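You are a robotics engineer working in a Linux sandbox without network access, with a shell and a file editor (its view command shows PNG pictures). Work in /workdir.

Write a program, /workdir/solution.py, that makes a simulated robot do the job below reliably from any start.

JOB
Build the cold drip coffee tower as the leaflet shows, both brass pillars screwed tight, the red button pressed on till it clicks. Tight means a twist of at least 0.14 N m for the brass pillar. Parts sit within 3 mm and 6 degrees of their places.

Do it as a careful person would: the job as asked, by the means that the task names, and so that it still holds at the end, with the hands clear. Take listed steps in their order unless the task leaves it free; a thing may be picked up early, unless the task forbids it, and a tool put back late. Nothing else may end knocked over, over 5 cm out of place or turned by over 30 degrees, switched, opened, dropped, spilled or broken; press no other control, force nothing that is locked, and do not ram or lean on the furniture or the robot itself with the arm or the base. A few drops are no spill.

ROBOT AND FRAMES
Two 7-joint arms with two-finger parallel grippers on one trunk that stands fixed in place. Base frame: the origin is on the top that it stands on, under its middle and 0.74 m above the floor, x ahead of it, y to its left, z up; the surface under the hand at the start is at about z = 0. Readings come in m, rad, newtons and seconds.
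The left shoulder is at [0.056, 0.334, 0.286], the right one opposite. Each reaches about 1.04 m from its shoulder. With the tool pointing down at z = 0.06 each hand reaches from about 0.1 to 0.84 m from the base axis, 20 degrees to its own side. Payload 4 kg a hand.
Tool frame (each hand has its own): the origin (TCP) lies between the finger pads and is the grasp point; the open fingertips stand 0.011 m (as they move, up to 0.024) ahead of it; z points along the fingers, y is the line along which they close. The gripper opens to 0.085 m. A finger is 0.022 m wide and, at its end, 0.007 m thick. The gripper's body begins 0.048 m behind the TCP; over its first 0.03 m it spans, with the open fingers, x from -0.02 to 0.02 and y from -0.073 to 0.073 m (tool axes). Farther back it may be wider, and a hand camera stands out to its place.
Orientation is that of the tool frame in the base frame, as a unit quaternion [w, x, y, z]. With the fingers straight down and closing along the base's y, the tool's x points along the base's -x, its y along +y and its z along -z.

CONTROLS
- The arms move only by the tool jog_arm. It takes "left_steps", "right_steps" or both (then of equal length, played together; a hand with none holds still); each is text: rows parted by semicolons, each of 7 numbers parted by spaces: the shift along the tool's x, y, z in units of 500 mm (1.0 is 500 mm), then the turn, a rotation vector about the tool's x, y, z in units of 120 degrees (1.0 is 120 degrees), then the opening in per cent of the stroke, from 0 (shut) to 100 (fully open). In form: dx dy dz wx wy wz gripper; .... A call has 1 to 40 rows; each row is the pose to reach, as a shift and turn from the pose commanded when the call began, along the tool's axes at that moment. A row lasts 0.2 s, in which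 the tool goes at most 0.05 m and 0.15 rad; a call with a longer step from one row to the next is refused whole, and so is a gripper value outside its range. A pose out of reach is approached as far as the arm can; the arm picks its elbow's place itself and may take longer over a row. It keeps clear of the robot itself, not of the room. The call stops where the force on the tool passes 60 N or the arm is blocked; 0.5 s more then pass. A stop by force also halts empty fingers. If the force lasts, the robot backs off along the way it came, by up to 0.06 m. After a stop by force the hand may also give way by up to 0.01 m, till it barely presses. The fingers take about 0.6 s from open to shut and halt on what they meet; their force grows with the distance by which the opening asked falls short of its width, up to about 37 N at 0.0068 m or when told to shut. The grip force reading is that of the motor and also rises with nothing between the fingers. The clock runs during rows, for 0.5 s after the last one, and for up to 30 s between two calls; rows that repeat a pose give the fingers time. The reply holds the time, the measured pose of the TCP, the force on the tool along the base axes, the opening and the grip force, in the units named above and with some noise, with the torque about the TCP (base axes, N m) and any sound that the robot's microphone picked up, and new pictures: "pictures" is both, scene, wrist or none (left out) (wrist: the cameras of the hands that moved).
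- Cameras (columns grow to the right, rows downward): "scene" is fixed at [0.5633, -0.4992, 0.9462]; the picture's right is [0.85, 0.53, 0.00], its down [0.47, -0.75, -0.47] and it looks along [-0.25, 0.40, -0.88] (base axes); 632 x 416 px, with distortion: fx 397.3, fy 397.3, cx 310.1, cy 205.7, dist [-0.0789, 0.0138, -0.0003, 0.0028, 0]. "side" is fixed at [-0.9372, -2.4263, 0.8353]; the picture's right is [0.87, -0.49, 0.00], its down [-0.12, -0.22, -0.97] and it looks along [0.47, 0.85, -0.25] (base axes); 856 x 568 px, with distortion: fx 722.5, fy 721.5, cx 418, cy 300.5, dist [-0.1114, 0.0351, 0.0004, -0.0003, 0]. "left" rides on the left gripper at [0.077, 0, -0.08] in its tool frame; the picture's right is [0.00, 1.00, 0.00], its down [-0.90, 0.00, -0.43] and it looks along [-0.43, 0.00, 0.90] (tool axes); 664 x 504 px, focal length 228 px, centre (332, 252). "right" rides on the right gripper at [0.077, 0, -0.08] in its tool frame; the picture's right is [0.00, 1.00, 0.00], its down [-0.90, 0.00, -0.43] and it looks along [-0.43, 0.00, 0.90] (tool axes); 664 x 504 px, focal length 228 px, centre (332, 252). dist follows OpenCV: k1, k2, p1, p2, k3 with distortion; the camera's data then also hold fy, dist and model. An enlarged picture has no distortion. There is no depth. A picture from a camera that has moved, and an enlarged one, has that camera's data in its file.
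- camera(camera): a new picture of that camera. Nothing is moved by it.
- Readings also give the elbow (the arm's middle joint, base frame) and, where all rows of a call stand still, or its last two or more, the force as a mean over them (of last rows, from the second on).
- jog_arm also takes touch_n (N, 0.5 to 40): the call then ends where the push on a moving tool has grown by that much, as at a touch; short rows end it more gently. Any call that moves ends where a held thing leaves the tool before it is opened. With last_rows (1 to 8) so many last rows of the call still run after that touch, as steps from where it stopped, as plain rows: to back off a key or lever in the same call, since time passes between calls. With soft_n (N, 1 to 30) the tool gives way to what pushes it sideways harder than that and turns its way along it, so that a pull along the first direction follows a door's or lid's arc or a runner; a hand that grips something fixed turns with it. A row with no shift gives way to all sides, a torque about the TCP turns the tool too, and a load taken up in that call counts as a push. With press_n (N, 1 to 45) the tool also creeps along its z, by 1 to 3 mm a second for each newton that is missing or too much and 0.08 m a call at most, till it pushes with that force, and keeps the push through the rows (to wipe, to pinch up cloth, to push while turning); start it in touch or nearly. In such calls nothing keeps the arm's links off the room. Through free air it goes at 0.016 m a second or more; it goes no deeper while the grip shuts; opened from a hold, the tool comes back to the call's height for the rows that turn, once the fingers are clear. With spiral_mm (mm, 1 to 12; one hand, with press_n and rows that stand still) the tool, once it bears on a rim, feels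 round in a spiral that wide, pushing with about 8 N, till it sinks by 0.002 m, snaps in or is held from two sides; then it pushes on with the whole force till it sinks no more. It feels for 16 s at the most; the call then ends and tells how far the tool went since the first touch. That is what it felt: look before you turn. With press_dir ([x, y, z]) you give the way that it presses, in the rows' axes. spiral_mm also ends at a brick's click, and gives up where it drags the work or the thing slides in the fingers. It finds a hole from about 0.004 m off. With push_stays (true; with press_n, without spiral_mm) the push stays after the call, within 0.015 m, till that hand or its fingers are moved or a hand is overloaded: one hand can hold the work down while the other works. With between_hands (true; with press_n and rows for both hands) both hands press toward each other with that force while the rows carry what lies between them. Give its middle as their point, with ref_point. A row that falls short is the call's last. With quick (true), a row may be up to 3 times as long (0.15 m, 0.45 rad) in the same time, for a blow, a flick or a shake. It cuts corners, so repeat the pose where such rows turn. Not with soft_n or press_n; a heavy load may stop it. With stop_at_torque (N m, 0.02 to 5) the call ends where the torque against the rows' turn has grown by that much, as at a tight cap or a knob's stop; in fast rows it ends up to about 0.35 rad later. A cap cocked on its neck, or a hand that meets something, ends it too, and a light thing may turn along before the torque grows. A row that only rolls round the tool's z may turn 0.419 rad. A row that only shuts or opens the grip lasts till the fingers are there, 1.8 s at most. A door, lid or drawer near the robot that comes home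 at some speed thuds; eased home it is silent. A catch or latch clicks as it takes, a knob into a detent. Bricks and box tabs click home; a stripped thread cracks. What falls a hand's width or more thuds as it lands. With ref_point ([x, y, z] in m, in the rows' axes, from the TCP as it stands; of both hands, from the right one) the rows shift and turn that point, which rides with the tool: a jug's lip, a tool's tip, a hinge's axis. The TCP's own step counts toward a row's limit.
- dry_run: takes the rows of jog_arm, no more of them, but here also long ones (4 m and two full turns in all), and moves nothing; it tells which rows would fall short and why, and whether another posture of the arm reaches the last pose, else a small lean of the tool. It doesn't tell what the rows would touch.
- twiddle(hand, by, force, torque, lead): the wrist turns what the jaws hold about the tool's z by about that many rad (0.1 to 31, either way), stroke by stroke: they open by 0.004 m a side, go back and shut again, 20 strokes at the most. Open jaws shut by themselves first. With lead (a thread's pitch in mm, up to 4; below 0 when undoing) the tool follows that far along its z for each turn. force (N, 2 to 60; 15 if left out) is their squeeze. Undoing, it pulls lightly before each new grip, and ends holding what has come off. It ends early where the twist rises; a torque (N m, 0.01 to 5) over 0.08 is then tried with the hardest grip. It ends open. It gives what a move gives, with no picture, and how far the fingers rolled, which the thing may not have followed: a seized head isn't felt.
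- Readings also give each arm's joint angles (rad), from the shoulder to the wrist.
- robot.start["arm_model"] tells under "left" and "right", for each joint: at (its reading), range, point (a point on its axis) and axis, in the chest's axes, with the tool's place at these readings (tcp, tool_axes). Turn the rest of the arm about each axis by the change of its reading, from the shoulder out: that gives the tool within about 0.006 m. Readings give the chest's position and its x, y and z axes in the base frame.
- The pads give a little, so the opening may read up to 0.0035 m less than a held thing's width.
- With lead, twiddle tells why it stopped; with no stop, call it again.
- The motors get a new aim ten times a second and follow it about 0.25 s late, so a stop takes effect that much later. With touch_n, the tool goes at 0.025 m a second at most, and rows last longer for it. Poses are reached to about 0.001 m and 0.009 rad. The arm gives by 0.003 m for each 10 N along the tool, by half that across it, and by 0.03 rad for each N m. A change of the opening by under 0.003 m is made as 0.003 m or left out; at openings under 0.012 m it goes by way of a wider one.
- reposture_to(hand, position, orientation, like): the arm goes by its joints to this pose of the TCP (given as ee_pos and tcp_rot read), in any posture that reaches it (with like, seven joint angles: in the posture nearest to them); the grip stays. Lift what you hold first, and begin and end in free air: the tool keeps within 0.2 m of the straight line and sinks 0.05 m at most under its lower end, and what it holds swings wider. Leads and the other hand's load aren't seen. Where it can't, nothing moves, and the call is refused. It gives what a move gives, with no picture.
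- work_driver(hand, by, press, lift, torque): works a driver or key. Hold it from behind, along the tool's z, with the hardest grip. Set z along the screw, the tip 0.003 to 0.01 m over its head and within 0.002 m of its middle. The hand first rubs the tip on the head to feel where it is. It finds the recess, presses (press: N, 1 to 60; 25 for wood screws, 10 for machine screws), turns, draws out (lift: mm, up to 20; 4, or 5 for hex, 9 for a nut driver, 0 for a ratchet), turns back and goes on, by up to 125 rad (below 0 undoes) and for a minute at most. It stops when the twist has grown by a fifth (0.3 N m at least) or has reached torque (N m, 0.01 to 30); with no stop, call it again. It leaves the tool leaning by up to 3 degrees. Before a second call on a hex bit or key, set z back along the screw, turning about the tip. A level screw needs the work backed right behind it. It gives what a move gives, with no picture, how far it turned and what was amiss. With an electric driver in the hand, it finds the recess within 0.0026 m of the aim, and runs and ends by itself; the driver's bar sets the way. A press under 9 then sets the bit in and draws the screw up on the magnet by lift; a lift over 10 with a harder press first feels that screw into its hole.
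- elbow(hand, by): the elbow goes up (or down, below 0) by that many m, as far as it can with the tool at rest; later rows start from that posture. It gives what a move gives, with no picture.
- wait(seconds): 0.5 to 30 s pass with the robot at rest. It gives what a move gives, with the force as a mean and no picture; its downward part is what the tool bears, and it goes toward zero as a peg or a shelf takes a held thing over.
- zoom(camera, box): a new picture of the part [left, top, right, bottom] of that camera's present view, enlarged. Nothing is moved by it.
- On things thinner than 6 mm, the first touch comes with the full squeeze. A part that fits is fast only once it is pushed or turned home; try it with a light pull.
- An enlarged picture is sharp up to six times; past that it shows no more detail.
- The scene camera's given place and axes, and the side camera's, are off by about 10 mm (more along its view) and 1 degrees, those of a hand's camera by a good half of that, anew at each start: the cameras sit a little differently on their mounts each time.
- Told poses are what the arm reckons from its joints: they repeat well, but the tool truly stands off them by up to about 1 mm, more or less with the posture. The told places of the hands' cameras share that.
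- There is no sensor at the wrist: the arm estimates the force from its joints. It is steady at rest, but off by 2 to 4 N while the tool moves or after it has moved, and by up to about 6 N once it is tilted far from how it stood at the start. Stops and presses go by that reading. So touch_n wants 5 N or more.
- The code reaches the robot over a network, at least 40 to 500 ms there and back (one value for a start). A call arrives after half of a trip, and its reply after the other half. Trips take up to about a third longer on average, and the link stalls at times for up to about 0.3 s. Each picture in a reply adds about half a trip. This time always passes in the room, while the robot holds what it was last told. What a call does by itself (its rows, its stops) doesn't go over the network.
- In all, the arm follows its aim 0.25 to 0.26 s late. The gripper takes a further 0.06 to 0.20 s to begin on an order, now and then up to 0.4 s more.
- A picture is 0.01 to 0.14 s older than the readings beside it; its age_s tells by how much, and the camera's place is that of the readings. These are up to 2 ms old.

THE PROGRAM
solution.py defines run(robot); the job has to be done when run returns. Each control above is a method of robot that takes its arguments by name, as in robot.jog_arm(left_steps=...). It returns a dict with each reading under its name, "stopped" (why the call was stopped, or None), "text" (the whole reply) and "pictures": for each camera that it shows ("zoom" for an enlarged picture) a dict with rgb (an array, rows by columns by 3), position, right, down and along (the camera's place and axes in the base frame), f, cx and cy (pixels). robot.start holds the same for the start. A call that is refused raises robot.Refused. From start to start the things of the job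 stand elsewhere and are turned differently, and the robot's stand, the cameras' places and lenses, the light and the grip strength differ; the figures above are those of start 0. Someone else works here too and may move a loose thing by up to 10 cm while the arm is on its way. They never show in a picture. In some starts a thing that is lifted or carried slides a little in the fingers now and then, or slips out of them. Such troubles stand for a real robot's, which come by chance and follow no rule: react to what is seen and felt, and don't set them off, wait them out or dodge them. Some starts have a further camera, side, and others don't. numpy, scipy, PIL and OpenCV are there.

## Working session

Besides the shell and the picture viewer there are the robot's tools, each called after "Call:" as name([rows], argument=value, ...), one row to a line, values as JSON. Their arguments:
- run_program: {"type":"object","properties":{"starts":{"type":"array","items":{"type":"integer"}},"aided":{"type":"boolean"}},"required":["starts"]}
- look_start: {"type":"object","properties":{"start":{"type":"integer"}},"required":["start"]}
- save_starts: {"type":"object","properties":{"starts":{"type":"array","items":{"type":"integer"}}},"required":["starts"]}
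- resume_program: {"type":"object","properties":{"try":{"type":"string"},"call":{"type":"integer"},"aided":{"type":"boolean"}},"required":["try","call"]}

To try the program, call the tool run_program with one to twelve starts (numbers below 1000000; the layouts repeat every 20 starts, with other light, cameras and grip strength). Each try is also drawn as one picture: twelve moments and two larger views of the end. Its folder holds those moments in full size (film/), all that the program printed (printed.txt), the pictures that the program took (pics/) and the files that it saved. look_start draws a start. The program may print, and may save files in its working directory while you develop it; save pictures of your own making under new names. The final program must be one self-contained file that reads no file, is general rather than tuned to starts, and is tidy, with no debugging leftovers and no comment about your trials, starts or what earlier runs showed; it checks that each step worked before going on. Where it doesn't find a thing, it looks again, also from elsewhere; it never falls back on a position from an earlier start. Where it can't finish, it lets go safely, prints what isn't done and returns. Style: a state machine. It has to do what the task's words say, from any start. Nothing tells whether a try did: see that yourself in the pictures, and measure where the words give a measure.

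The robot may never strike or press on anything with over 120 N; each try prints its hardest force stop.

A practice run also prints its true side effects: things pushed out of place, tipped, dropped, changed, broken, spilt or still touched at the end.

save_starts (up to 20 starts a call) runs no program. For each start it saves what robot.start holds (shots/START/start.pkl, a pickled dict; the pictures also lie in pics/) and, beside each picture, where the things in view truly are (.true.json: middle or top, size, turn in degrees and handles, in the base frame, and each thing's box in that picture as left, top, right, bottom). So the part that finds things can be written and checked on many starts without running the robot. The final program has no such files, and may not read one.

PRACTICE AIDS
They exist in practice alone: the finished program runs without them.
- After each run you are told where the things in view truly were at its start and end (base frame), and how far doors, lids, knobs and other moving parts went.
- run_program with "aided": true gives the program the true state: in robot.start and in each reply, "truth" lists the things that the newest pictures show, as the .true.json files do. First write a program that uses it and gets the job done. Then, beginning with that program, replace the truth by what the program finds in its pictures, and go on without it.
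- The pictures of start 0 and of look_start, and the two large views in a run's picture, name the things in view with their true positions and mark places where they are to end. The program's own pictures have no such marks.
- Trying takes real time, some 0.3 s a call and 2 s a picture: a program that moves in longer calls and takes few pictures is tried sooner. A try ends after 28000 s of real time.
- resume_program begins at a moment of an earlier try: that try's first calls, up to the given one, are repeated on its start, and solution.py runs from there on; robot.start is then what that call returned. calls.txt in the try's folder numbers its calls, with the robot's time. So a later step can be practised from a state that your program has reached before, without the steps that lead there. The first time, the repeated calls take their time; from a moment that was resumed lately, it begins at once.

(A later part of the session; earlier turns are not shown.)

View /workdir/dev/t.png

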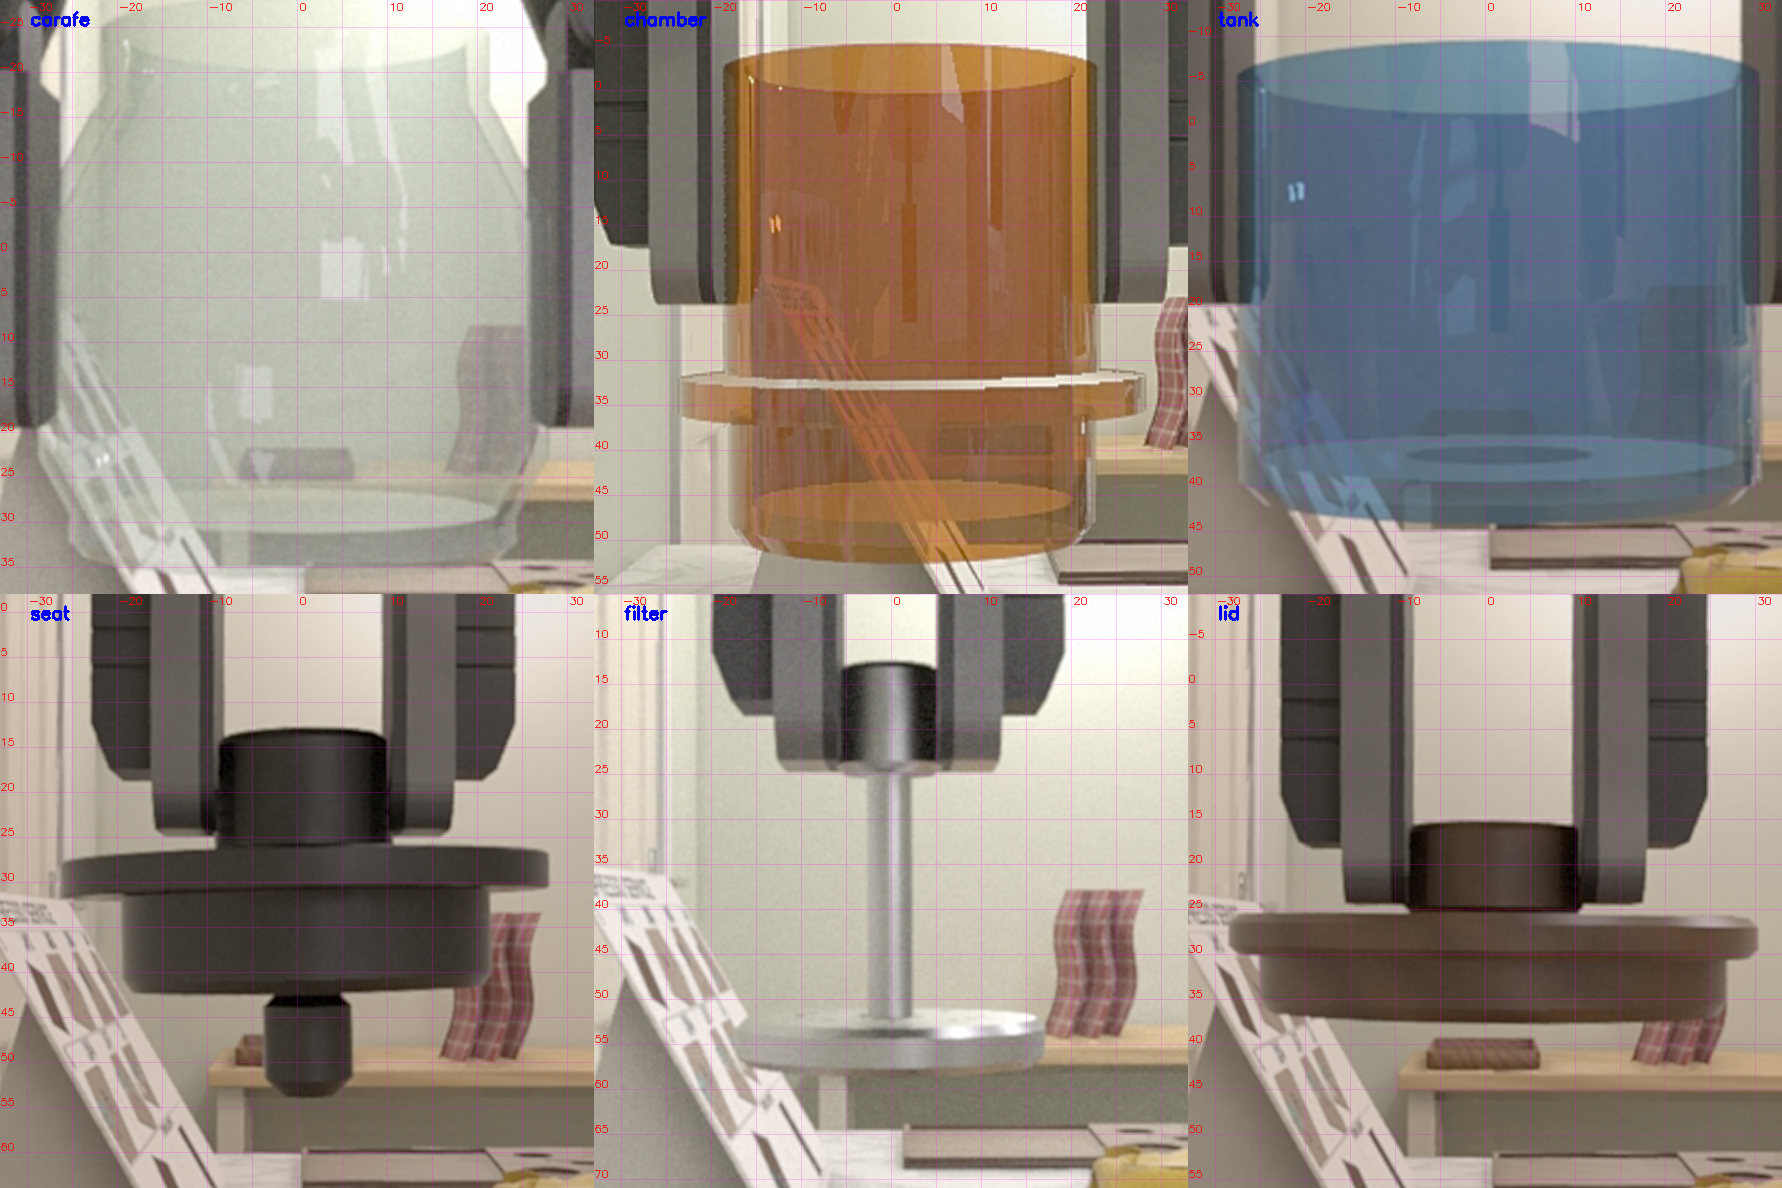

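View /workdir/dev/t2.png

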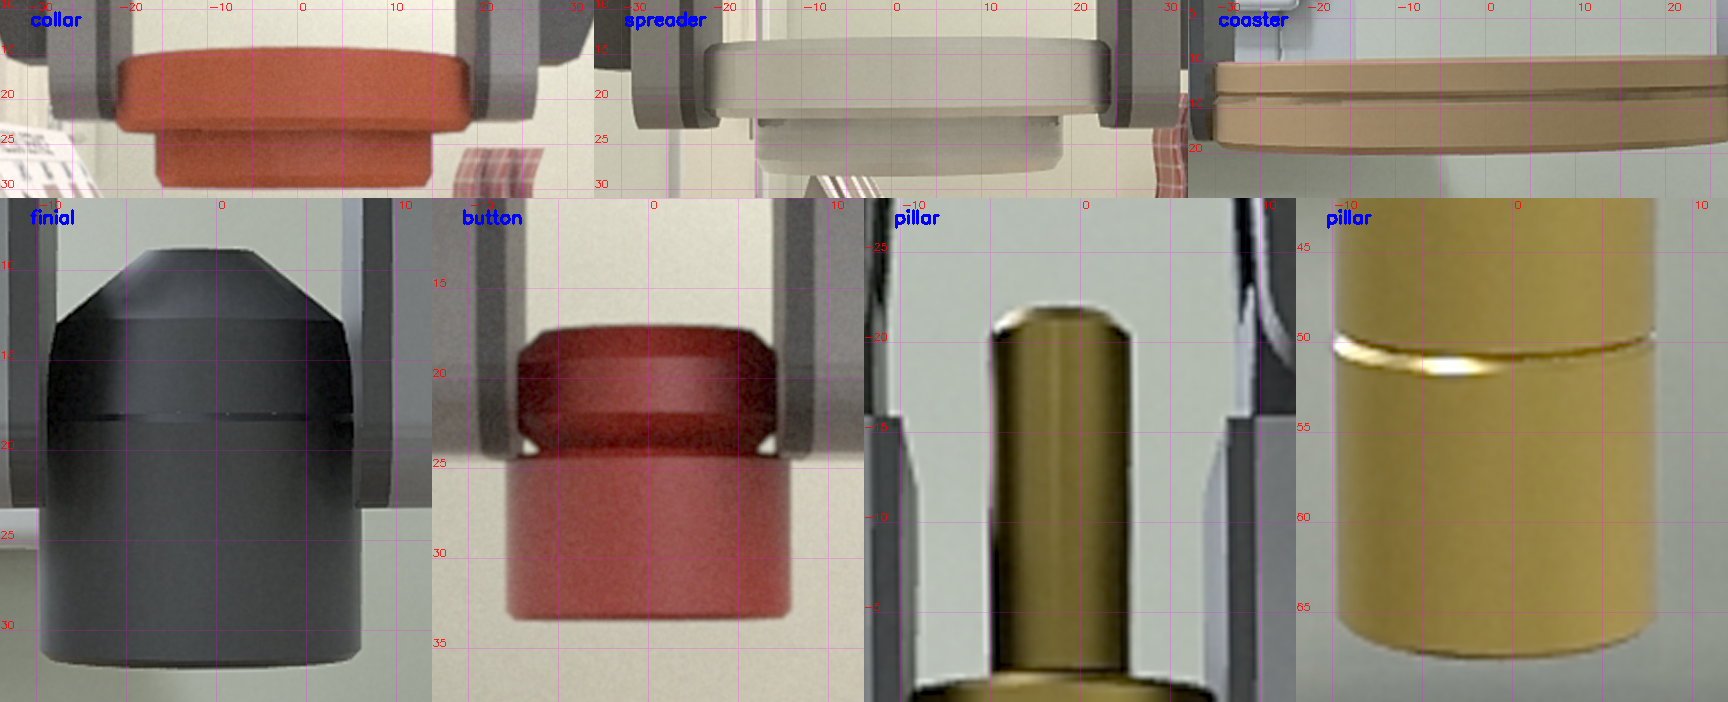

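View /workdir/dev/t3.png

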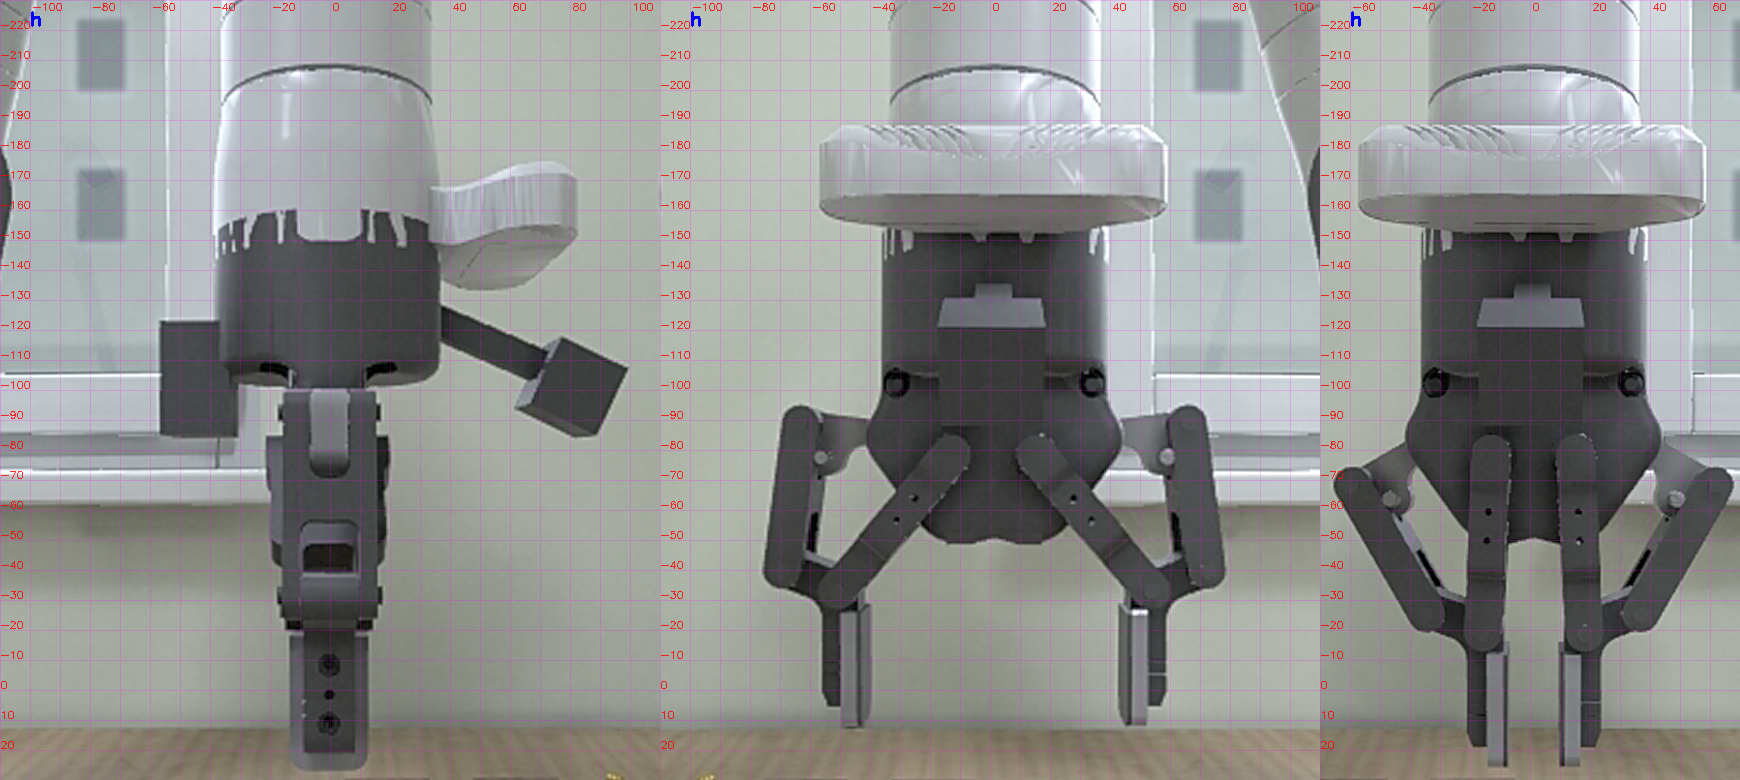

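```bash
cd /workdir; ls; ls src dev runs | head -80
```

```text
dev
pics
runs
shots
solution.py
src
start0
dev:
ba.py
common.py
grid.py
grip.pkl
grip_ba.py
grip_ba2.py
kin0.py
lay.png
lay.py
lay2.py
leaf_a.png
leaf_b.png
leaf_c.png
leaflet.png
lib0.py
lib1.py
scenes0.png
scenes1.png
show_head.py
side.py
stitch.py
t.png
t2.png
t3.png

runs:
002_start0
003_start0
004_start0
005_start0
006_start0
006_start1
006_start2
006_start3
007_start0
007_start16
007_start3
008_start0
008_start2
008_start3

src:
a_geometry.py
b_chain.py
c_shapes.py
d_vision.py
```

```bash
cd /workdir; cat src/a_geometry.py src/b_chain.py src/c_shapes.py
```

```text
import numpy as np
import cv2
from scipy.spatial.transform import Rotation

MM = 1e-3
EX, EY, UP = np.eye(3)
POINTING_DOWN = np.diag([-1.0, 1.0, -1.0])


# ------------------------------------------------------------------ geometry

def unit(v):
    v = np.asarray(v, float)
    return v / np.maximum(np.linalg.norm(v, axis=-1, keepdims=True), 1e-12)


def norm(v):
    return np.linalg.norm(v, axis=-1)


def turn(vector):
    """The rotation matrix (or matrices) of a rotation vector."""
    return Rotation.from_rotvec(vector).as_matrix()


def turn_vector(matrix):
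    return Rotation.from_matrix(matrix).as_rotvec()


def wrap(angle, period=2 * np.pi):
    return (angle + period / 2) % period - period / 2


def angle_between(a, b):
    return float(np.arccos(np.clip(unit(a) @ unit(b), -1, 1)))


def shortest_turn(a, b):
    """The least rotation that takes direction a to direction b."""
    across = np.cross(a, b)
    if norm(across) < 1e-9:
        across = np.cross(a, EX if abs(unit(a)[0]) < 0.9 else EY)
    return turn(unit(across) * angle_between(a, b))


def heading(angle):
    return np.array([np.cos(angle), np.sin(angle), 0.0])


class Pose:
    """A rigid frame: origin p and axes R (as columns)."""

    def __init__(self, p=(0, 0, 0), R=None):
        self.p = np.array(p, float)
        self.R = np.eye(3) if R is None else np.array(R, float)

    def __mul__(self, other):
        return Pose(self.p + self.R @ other.p, self.R @ other.R)

    def inverse(self):
        return Pose(-self.R.T @ self.p, self.R.T)

    def apply(self, points):
        return np.asarray(points, float) @ self.R.T + self.p

    def local(self, points):
        return (np.asarray(points, float) - self.p) @ self.R

    def moved(self, shift):
        return Pose(self.p + shift, self.R)

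    def lifted(self, height):
        return self.moved(UP * height)

    def turned(self, vector, about=None):
        about = self.p if about is None else about
        rotation = turn(vector)
        return Pose(about + rotation @ (self.p - about), rotation @ self.R)

    @property
    def axis(self):
        return self.R[:, 2]

    @property
    def yaw(self):
        return float(np.arctan2(self.R[1, 0], self.R[0, 0]))

    @property
    def tilt(self):
        return angle_between(self.axis, UP)


def upright(p, yaw=0.0):
    return Pose(p, turn(UP * yaw))


def tool_axes(yaw, lean=0.0):
    """Fingers down, the camera looking toward yaw; lean tips the fingers that way too."""
    return turn(UP * yaw) @ turn(-EY * lean) @ POINTING_DOWN


# ---------------------------------------------------------------- kinematics

class Chain:
    """Forward and inverse kinematics of one arm, from the model that the robot gives."""

    def __init__(self, model, chest):
        self.points = chest.apply(model["point"])
        self.axes = unit(np.array(model["axis"]) @ chest.R.T)
        self.tool = chest * Pose(model["tcp"], Rotation.from_matrix(np.array(model["tool_axes"]).T).as_matrix())
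        self.limits = np.array(model["range"])
        points, axes, p, R = self.forward(-np.array([model["at"]]))
        self.points, self.axes, self.tool = points[0], axes[0], Pose(p[0], R[0])
        self.signs = np.sign(self.axes.sum(axis=1))
        self.shoulder = np.append(self.points[0, :2], self.points[1, 2])
        self.upper, self.fore = np.diff(self.points[[1, 3, 5], 2])
        self.hand = self.tool.p[2] - self.points[5, 2]

    def forward(self, q):
        """For postures q (n by 7): the joints' points and axes, the tool's place and axes."""
        n = len(q)
        turns = turn((q[:, :, None] * self.axes).reshape(-1, 3)).reshape(n, 7, 3, 3)
        R, t = np.tile(np.eye(3), (n, 1, 1)), np.zeros((n, 3))
        points, axes = np.empty((n, 7, 3)), np.empty((n, 7, 3))
        for j in range(7):
            points[:, j] = R @ self.points[j] + t
            axes[:, j] = R @ self.axes[j]
            R = R @ turns[:, j]
            t = points[:, j] - R @ self.points[j]
        return points, axes, R @ self.tool.p + t, R @ self.tool.R

    def step(self, q, p, R):
        """One least-motion step of postures q toward a pose, as the arm itself makes it."""
        points, axes, at, now = self.forward(q)
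        error = np.hstack([p - at, turn_vector(R @ now.transpose(0, 2, 1))])
        J = np.concatenate([np.cross(axes, at[:, None] - points), axes], axis=2)
        gain = np.linalg.solve(J.transpose(0, 2, 1) @ J + 1e-5 * np.eye(6), error[:, :, None])
        return q + (J @ gain)[:, :, 0], norm(error)

    def follow(self, q, poses):
        """The postures that the arm takes along the poses, or None where it loses them."""
        q, postures = np.array([q], float), []
        for pose in poses:
            for _ in range(3):
                q, error = self.step(q, pose.p, pose.R)
            if error[0] > 0.003:
                return None
            postures.append(q[0])
        return np.array(postures)

    def postures(self, pose):
        """Postures that reach the pose, for a range of elbow places."""
        reach = pose.p - self.hand * pose.axis - self.shoulder
        span = norm(reach)
        if not abs(self.upper - self.fore) + 0.05 < span < self.upper + self.fore - 0.015:
            return np.zeros((0, 7))
        along = reach / span
        side = unit(np.cross(UP + 1e-3 * EX, along))
        swivel = np.radians(np.arange(-100, 101, 12.5))[:, None]
        out = np.cos(swivel) * np.cross(along, side) + np.sin(swivel) * side
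        ahead = (self.upper ** 2 - self.fore ** 2 + span ** 2) / (2 * span)
        elbow = ahead * along + np.sqrt(self.upper ** 2 - ahead ** 2) * out
        upper, fore = unit(elbow), unit(reach - elbow)
        hinge = unit(np.cross(upper, fore))
        first = self._euler(np.stack([np.cross(hinge, upper), hinge, upper], axis=2))
        last = self._euler(np.stack([np.cross(hinge, fore), hinge, fore], axis=1) @ pose.R @ self.tool.R.T)
        bend = np.arccos(np.sum(upper * fore, axis=1))[:, None]
        q = np.hstack([first, bend, last])
        flipped = q * [1, -1, 1, 1, 1, 1, 1] + [np.pi, 0, np.pi, 0, 0, 0, 0]
        q = wrap(np.vstack([q, flipped]) * self.signs)
        for _ in range(3):
            q, error = self.step(q, pose.p, pose.R)
        return q[(error < 0.003) & (self.margin(q) > 0.05)]

    def margin(self, q):
        return np.minimum(q - self.limits[:, 0], self.limits[:, 1] - q).min(axis=-1)

    @staticmethod
    def _euler(R):
        """The angles of a z, y, z joint triple."""
        return np.stack([np.arctan2(R[:, 1, 2], R[:, 0, 2]), np.arccos(np.clip(R[:, 2, 2], -1, 1)),
                         np.arctan2(R[:, 2, 1], -R[:, 2, 0])], axis=1)


# -------------------------------------------------------------------- shapes

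FULL_OPENING = 0.0853


def finger_reach(opening):
    """How far the finger tips stand ahead of the TCP."""
    return 0.0105 + np.sqrt(0.0575 ** 2 - (0.037 - (FULL_OPENING - opening) / 2) ** 2) - 0.044


def gripper_blocks(opening):
    """Convex blocks (as corners in the tool frame) that cover the gripper as its camera sees it."""
    y, z = opening / 2 / MM, finger_reach(opening) / MM
    slabs = [(11.6, [(y - 0.3, z), (y + 7.2, z), (y + 7.2, z - 38), (y - 0.3, z - 38)]),
             (8.5, [(y + 6, z - 5), (y + 14.5, z - 7), (y + 14.5, z - 40), (y + 6, z - 40)]),
             (14.5, [(y + 0.5, z - 36), (y + 15, z - 33), (y + 34, z - 48), (y + 0.5, z - 48)]),
             (20.5, [(y + 0.5, z - 47), (y + 36, z - 47), (y + 36, z - 62), (40, -90), (5, -90)])]
    blocks = [[(x, side * b, c) for x in (-half, half) for b, c in corners]
              for half, corners in slabs for side in (1, -1)]
    blocks.append([(x, b, c) for x, c in ((-12, -47), (12, -47), (38, -72), (-38, -72)) for b in (-32, 32)])
    return [np.array(block) * MM for block in blocks]
```

```bash
cd /workdir; cat src/d_vision.py; cat dev/common.py; cat dev/lib1.py; cat dev/show_head.py
```

```text
# -------------------------------------------------------------------- vision

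HAND_CAMERA = Pose((0.077, 0, -0.08), Rotation.from_matrix(
    np.array([[0, 1, 0], [-0.9026, 0, -0.4305], [-0.4305, 0, 0.9026]]).T).as_matrix())

# Edges of one half of the open gripper, in mm along the tool's axes: start, end, dark side, samples.
GRIPPER_EDGES = (
    ((-11.03, 42.65, 1.7), (-11.03, 42.65, -24.4), (0, 1, 0), 14),
    ((-11.03, 42.85, -26.38), (-11.03, 44.45, -26.38), (0, 0, 1), 2),
    ((11.03, 43.97, 4.7), (11.03, 43.97, -24.8), (0, -1, 0), 12),
    ((11.03, 49.13, -5.3), (11.03, 49.13, -24.8), (0, 1, 0), 10),
    ((9.89, 43.65, 8.7), (9.89, 44.65, 8.7), (0, 0, -1), 3),
    ((10.25, 8.86, -48.54), (10.25, 14.33, -48.54), (0, 0, -1), 6),
    ((10.25, 6.68, -48.86), (10.25, 1.18, -50.34), (0, 0, -1), 5),
    ((10.25, 15.33, -48.94), (10.25, 15.33, -50.54), (0, -1, 0), 3),
)


def sample(image, uv, interpolation=cv2.INTER_LINEAR):
    """The image's values at the pixel places uv (rows by columns by 2)."""
    return cv2.remap(image, (uv - 0.5).astype(np.float32), None, interpolation, borderMode=cv2.BORDER_REPLICATE)


class View:
    """A picture of a hand's camera, with the camera's true place and the hand that is in its way."""

    def __init__(self, picture, mount=None, opening=FULL_OPENING):
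        axes = np.array([picture["right"], picture["down"], picture["along"]], float).T
        self.told = Pose(picture["position"], Rotation.from_matrix(axes).as_matrix())
        self.tool = self.told * HAND_CAMERA.inverse()
        self.camera = self.told * (mount or Pose())
        self.f = float(picture["f"])
        self.centre = np.array([picture["cx"], picture["cy"]], float)
        self.rgb = np.asarray(picture["rgb"]).astype(np.float32)
        self.size = np.array(self.rgb.shape[1::-1])
        self.free = self._past_the_hand(opening)
        red, green, blue = cv2.split(np.log(self.rgb + 25))
        tones = cv2.merge([(red + green + blue) / 3, 0.9 * (red - green), 0.6 * (green - blue)])
        self.tones = cv2.GaussianBlur(tones, (0, 0), 0.8)
        slope = norm(self.tones[::4, 2::4] - self.tones[::4, :-2:4]) / 2
        self.grain = float(np.percentile(slope, 40)) + 0.001
        self._tensors = {}

    def project(self, points):
        local = self.camera.local(points)
        return self.centre + self.f * local[..., :2] / np.maximum(local[..., 2:], 1e-3)

    def ray(self, uv):
        flat = (np.asarray(uv, float) - self.centre) / self.f
        return np.concatenate([flat, np.ones(flat.shape[:-1] + (1,))], axis=-1) @ self.camera.R.T

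    def pixel_size(self, point):
        return max(self.camera.local(point)[2], 0.03) / self.f

    def shows(self, uv, border=3):
        return np.all((uv > border) & (uv < self.size - border), axis=-1)

    def hides(self, points):
        """Which of the points lie behind the camera's own hand."""
        uv = np.clip(self.project(points), 0, self.size - 1).astype(int)
        return self.camera.local(points)[..., 2] > self.free[uv[..., 1], uv[..., 0]]

    def _past_the_hand(self, opening):
        """For each pixel, how far the camera sees before the hand is in the way."""
        depth = np.full(self.rgb.shape[:2], 9.0, np.float32)
        for corners in gripper_blocks(opening):
            corners = self.tool.apply(corners)
            hull = cv2.convexHull(np.clip(self.project(corners), -5000, 5000).astype(np.int32))
            mask = cv2.fillConvexPoly(np.zeros(depth.shape, np.uint8), hull, 1) > 0
            depth[mask] = np.minimum(depth[mask], self.camera.local(corners)[:, 2].min())
        return depth

    def edge_tensor(self, blur):
        """Per pixel the strength (0 to 1) and doubled direction of the edge there."""
        blur = round(max(blur, 0.5) * 2) / 2
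        if blur not in self._tensors:
            self._tensors[blur] = edge_tensor(cv2.GaussianBlur(self.tones, (0, 0), blur),
                                              (2.5 * self.grain / blur + 0.012) / np.hypot(blur, 1))
        return self._tensors[blur]


def edge_tensor(tones, floor):
    gx = cv2.Sobel(tones, cv2.CV_32F, 1, 0, scale=1 / 8)
    gy = cv2.Sobel(tones, cv2.CV_32F, 0, 1, scale=1 / 8)
    total = np.ones((1, 3), np.float32)
    xx, yy, xy = (cv2.transform(a * b, total) for a, b in ((gx, gx), (gy, gy), (gx, gy)))
    power = xx + yy + 1e-12
    strength = np.sqrt(power)
    gain = strength / (strength + np.float32(floor)) / power
    return cv2.merge([(xx - yy) * gain, 2 * xy * gain])


def image_normals(view, points, tangents):
    uv = view.project(points)
    along = unit(view.project(points + 1e-4 * tangents) - uv)
    return uv, np.stack([-along[:, 1], along[:, 0]], axis=1)


def find_edges(view, uv, normals, reach, brightening=False):
    """For each place, how far along its normal the likeliest edge lies (pixels), and how plain it is."""
    step = 0.5 if reach < 8 else 1.0
    offsets = np.arange(-np.ceil(reach) - 3, np.ceil(reach) + 3.01, step)
    across = normals[:, None, ::-1] * [-1, 1]
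    line = uv[:, None] + offsets[:, None] * normals[:, None]
    profile = sum(sample(view.tones, line + k * across, cv2.INTER_CUBIC) for k in (-1.5, 0, 1.5)) / 3
    span = int(round(1 / step))
    slope = (profile[:, 2 * span:] - profile[:, :-2 * span]) / 2
    slope = np.maximum(slope[:, :, 0], 0) if brightening else norm(slope)
    offsets = offsets[span:-span][1:-1]
    before, here, after = slope[:, :-2], slope[:, 1:-1], slope[:, 2:]
    plain = here ** 2 / (here ** 2 + (2.5 * view.grain) ** 2)
    merit = ((here >= before) & (here > after)) * plain * here ** 0.35 * np.exp(-(offsets / reach) ** 2)
    best = np.argmax(merit, axis=1)[:, None]
    a, b, c, plain, merit = (np.take_along_axis(v, best, 1)[:, 0] for v in (before, here, after, plain, merit))
    found = offsets[best[:, 0]] + step * np.clip(0.5 * (a - c) / np.minimum(a - 2 * b + c, -1e-9), -1, 1)
    return found, plain * (merit > 0) * (np.abs(found) < 1.5 * reach)


def edge_jacobian(view, points, normals, pivot):
    """How the points move along their image normals with a shift, and a turn about the pivot."""
    local = view.camera.local(points)
    inward = -np.sum(normals * local[:, :2], axis=1) / local[:, 2]
    pull = (np.column_stack([normals, inward]) * view.f / local[:, 2:]) @ view.camera.R.T
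    return np.hstack([pull, np.cross(points - pivot, pull)])


def calibrate(views):
    """The camera's offset from its told place, from pictures that show the hand's own open fingers."""
    rows = [(np.array(a) + t * np.subtract(b, a), np.subtract(b, a), dark)
            for a, b, dark, count in GRIPPER_EDGES for t in np.linspace(0, 1, count)]
    half = np.array(rows, float) * MM
    points, tangents, dark = np.concatenate([half, half * [1, -1, 1]]).transpose(1, 0, 2)

    def outline(view, mount):
        view.camera = view.told * mount
        placed = view.tool.apply(points)
        uv, normals = image_normals(view, placed, unit(tangents) @ view.tool.R.T)
        darker = view.project(view.tool.apply(points + 0.1 * dark)) - uv
        return placed, uv, -normals * np.sign(np.sum(darker * normals, axis=1))[:, None]

    steps = np.arange(-18, 18.1, 1.2) * MM
    shifts = np.stack(np.meshgrid(steps, steps, steps), axis=-1).reshape(-1, 3)
    score = 0
    for view in views:
        placed, _, normals = outline(view, Pose())
        light = cv2.GaussianBlur(view.tones[:, :, 0].copy(), (0, 0), 0.011 * view.f)
        slope = cv2.merge([cv2.Sobel(light, cv2.CV_32F, 1, 0), cv2.Sobel(light, cv2.CV_32F, 0, 1)])
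        uv = view.project(placed - (shifts @ view.told.R.T)[:, None])
        score += view.f * np.sum(np.sum(sample(slope, uv) * normals, axis=2) * view.shows(uv, 0), axis=1)
    mount = Pose(shifts[np.argmax(score)])
    for reach in (5, 4, 3, 2, 1.5, 1.2, 1, 1, 1):
        stiffness = np.diag([0, 0, 0] + [(reach / np.radians(1.5)) ** 2] * 3)
        A, b, fitting = stiffness + np.eye(6), stiffness @ np.append(np.zeros(3), -turn_vector(mount.R)), []
        for view in views:
            placed, uv, normals = outline(view, mount)
            pixels = reach * view.f / 228
            found, plain = find_edges(view, uv, normals, pixels, brightening=True)
            weight = plain * view.shows(uv) / (1 + (found / (0.3 * pixels)) ** 2) / 0.3 ** 2
            J = -edge_jacobian(view, placed, normals, view.camera.p) @ np.kron(np.eye(2), view.told.R)
            A, b = A + J.T @ (J * weight[:, None]), b + J.T @ (weight * found)
            fitting.append(np.mean((np.abs(found) < 0.004 * view.f) & (plain > 0.3)))
        change = np.linalg.solve(A, b)
        mount = Pose(mount.p + change[:3], turn(change[3:]) @ mount.R)
    return mount, float(np.mean(fitting))
import sys,glob,json,pickle,os,time
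for _f in sorted(glob.glob('/workdir/src/*.py')): exec(compile(open(_f).read(),_f,'exec'))
np.set_printoptions(precision=3,suppress=True,linewidth=170)
def pic(f):
    j=json.load(open(f[:-3]+'json')); j['rgb']=cv2.imread(f)[:,:,::-1]
    if isinstance(j['right'],dict): j['arms']=dict(right=j['right'],left=j['left']); j['right']=np.cross(j['down'],j['along'])
    return j
def mstr(m): return np.r_[m.p*1000,np.degrees(turn_vector(m.R))]
_M={}
def mount_of(d,side):
    if (d,side) not in _M: _M[d,side]=calibrate([View(pic(f'{d}/pics/000_{side}.png')),View(pic(f'{d}/cal_{side}.png'))])[0]
    return _M[d,side]
def truth(s):
    return list({(t['name'],tuple(t['centre'])):t for f in glob.glob(f'/workdir/shots/{s%20}/pics/*.true.json') for t in json.load(open(f))['things']}.values())

import time, json, pickle
np.set_printoptions(precision=4,suppress=True,linewidth=170)
CAM0=Pose([.077,0,-.08],np.array([[0,1.,0],[-.9026,0,-.4305],[-.4305,0,.9026]]).T)
class XArm:
    def __init__(s, robot, side):
        s.r=robot; s.side=side; s.chain=Chain(robot.start['arm_model'][side],Pose(robot.start['chest position'])); s.g=100
        s.read(robot.start); s.cmd=s.pose
    def read(s,o):
        q=o[s.side+'_tcp_rot']; s.pose=Pose(o[s.side+'_ee_pos'],Rotation.from_quat([q[1],q[2],q[3],q[0]]).as_matrix()); s.q=np.array(o[s.side+'_joint angles']); s.o=o
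        if o['stopped']: print('STOP',o['stopped']); s.cmd=s.pose
    def go(s,T,g=None,step=0.045,hold=0,**kw):
        g=s.g if g is None else g
        d=s.cmd.local(T.p); w=turn_vector(s.cmd.R.T@T.R)
        n=max(1,int(np.ceil(max(norm(d)/step,norm(w)/0.14))))
        rows=[' '.join('%.6f'%v for v in list(d*min(k,n)/n/0.5)+list(w*min(k,n)/n/(2*np.pi/3))+[g]) for k in range(1,n+1+hold)]
        o=s.r.jog_arm(**{s.side+'_steps':';'.join(rows)},**kw)
        s.cmd=T; s.g=g; s.read(o); return o
    def best(s,T):
        q=s.chain.postures(T)
        if not len(q): return None
        P=s.chain.forward(q)[0]
        c=-P[:,3,2]*3+0.3*np.abs(q-s.q).max(1)+3*np.maximum(0,.35-s.chain.margin(q))+20*np.maximum(0,P[:,3,1]-.5)+20*np.maximum(0,.15-np.abs(P[:,3,1]))
        return q[np.argmin(c)]
    def rep(s,T):
        q=s.best(T); x,y,z,w=Rotation.from_matrix(T.R).as_quat(); t0=s.o['time']; q0=s.q
        o=s.r.reposture_to(hand=s.side,position=T.p.tolist(),orientation=[w,x,y,z],like=q.tolist())
        s.cmd=T; s.read(o); print(s.side,'rep dq',round(np.abs(q-q0).max(),2),'t',o['time'],'qerr',round(np.abs(s.q-q).max(),2),'perr',np.round(1000*(s.pose.p-T.p),1),s.q); return o
    def zoom(s,P,k):
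        c=(s.cmd*CAM0).local(P); u,v=332+227.5*c[0]/c[2],252+227.5*c[1]/c[2]; w=332/k; h=252/k
        u=np.clip(u,w,664-w); v=np.clip(v,h,504-h)
        return s.r.zoom(camera=s.side,box=[float(u-w),float(v-h),float(u+w),float(v+h)])
def at_cam(c,yaw,lean=0):
    R=tool_axes(np.radians(yaw),np.radians(lean)); return Pose(np.array(c)-R@CAM0.p,R)
def tip(w): return (11+np.sqrt(57.5**2-(37-(85.3-w)/2)**2)-44)/1000
def path(s,p,yaw,lean=0,g=None,**kw):
    """straight move with yaw (deg, unwrapped) and lean interpolated"""
    p=np.array(p,float); g=s.g if g is None else g
    y0,l0=getattr(s,'yl',(0,0)); n=int(max(1,np.ceil(max(norm(p-s.cmd.p)/.045,np.hypot(yaw-y0,lean-l0)/8))))
    rows=[]
    for k in np.arange(1,n+1)/n:
        T=Pose(s.cmd.p+(p-s.cmd.p)*k,tool_axes(np.radians(y0+(yaw-y0)*k),np.radians(l0+(lean-l0)*k)))
        rows.append(T)
    while rows:
        part=rows[:20]; rows=rows[20:]
        txt=';'.join(' '.join('%.6f'%v for v in list(s.cmd.local(T.p)/.5)+list(turn_vector(s.cmd.R.T@T.R)/(2*np.pi/3))+[g]) for T in part)
        o=s.r.jog_arm(**{s.side+'_steps':txt},**kw); s.cmd=part[-1]; s.read(o)
    s.yl=(yaw,lean); s.g=g; return o
XArm.path=path
LOG={}
def keep(name,o):
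    for k,p in o['pictures'].items():
        p=dict(p); cv2.imwrite(name+'.png',p.pop('rgb')[:,:,::-1]); p={a:np.asarray(b).tolist() for a,b in p.items()}
        for s,A in ARMS.items(): p[s]=dict(p=A.pose.p.tolist(),R=A.pose.R.tolist(),w=A.o[s+'_grip_width'])
        json.dump(p,open(name+'.json','w'))
ARMS={}
def show(H,V,name,xy,z0,zmid,w,tipz,yaw,syaw,k=4):
    # grasp with finger tips at tipz
    z=tipz+tip(w); H.path([*xy,.22],yaw,g=min(100,(w+24)/.853)); H.path([*xy,z+.07],yaw)
    keep(name+'_look',H.zoom([*xy,zmid],k*.8))
    H.path([*xy,z],yaw); o=H.go(H.cmd,g=0,hold=0); print(name,o[H.side+'_grip_width'],o[H.side+'_gripper_force'])
    H.path([*xy,.22],yaw); dz=z-zmid
    H.path([.33,0,.24+dz],syaw); P=H.cmd.p+H.cmd.axis*dz
    keep(name+'_own',H.zoom(P,k*.65)); keep(name+'_side',V.zoom(P,k))
    if name in('carafe','coaster'): keep(name+'_wide',V.r.camera(camera=V.side))
    sg=1 if H.side=='right' else -1
    H.path([.33,.0,.335+dz],syaw,30); P=H.cmd.p+H.cmd.axis*dz; keep(name+'_under',V.zoom(P,k))
    H.path([.33,-.05*sg,.25],syaw,0)
    H.path([*xy,.22],yaw); H.path([*xy,z+.0005],yaw); H.go(H.cmd,g=min(100,(w+24)/.853)); H.path([*xy,.22],yaw)
```

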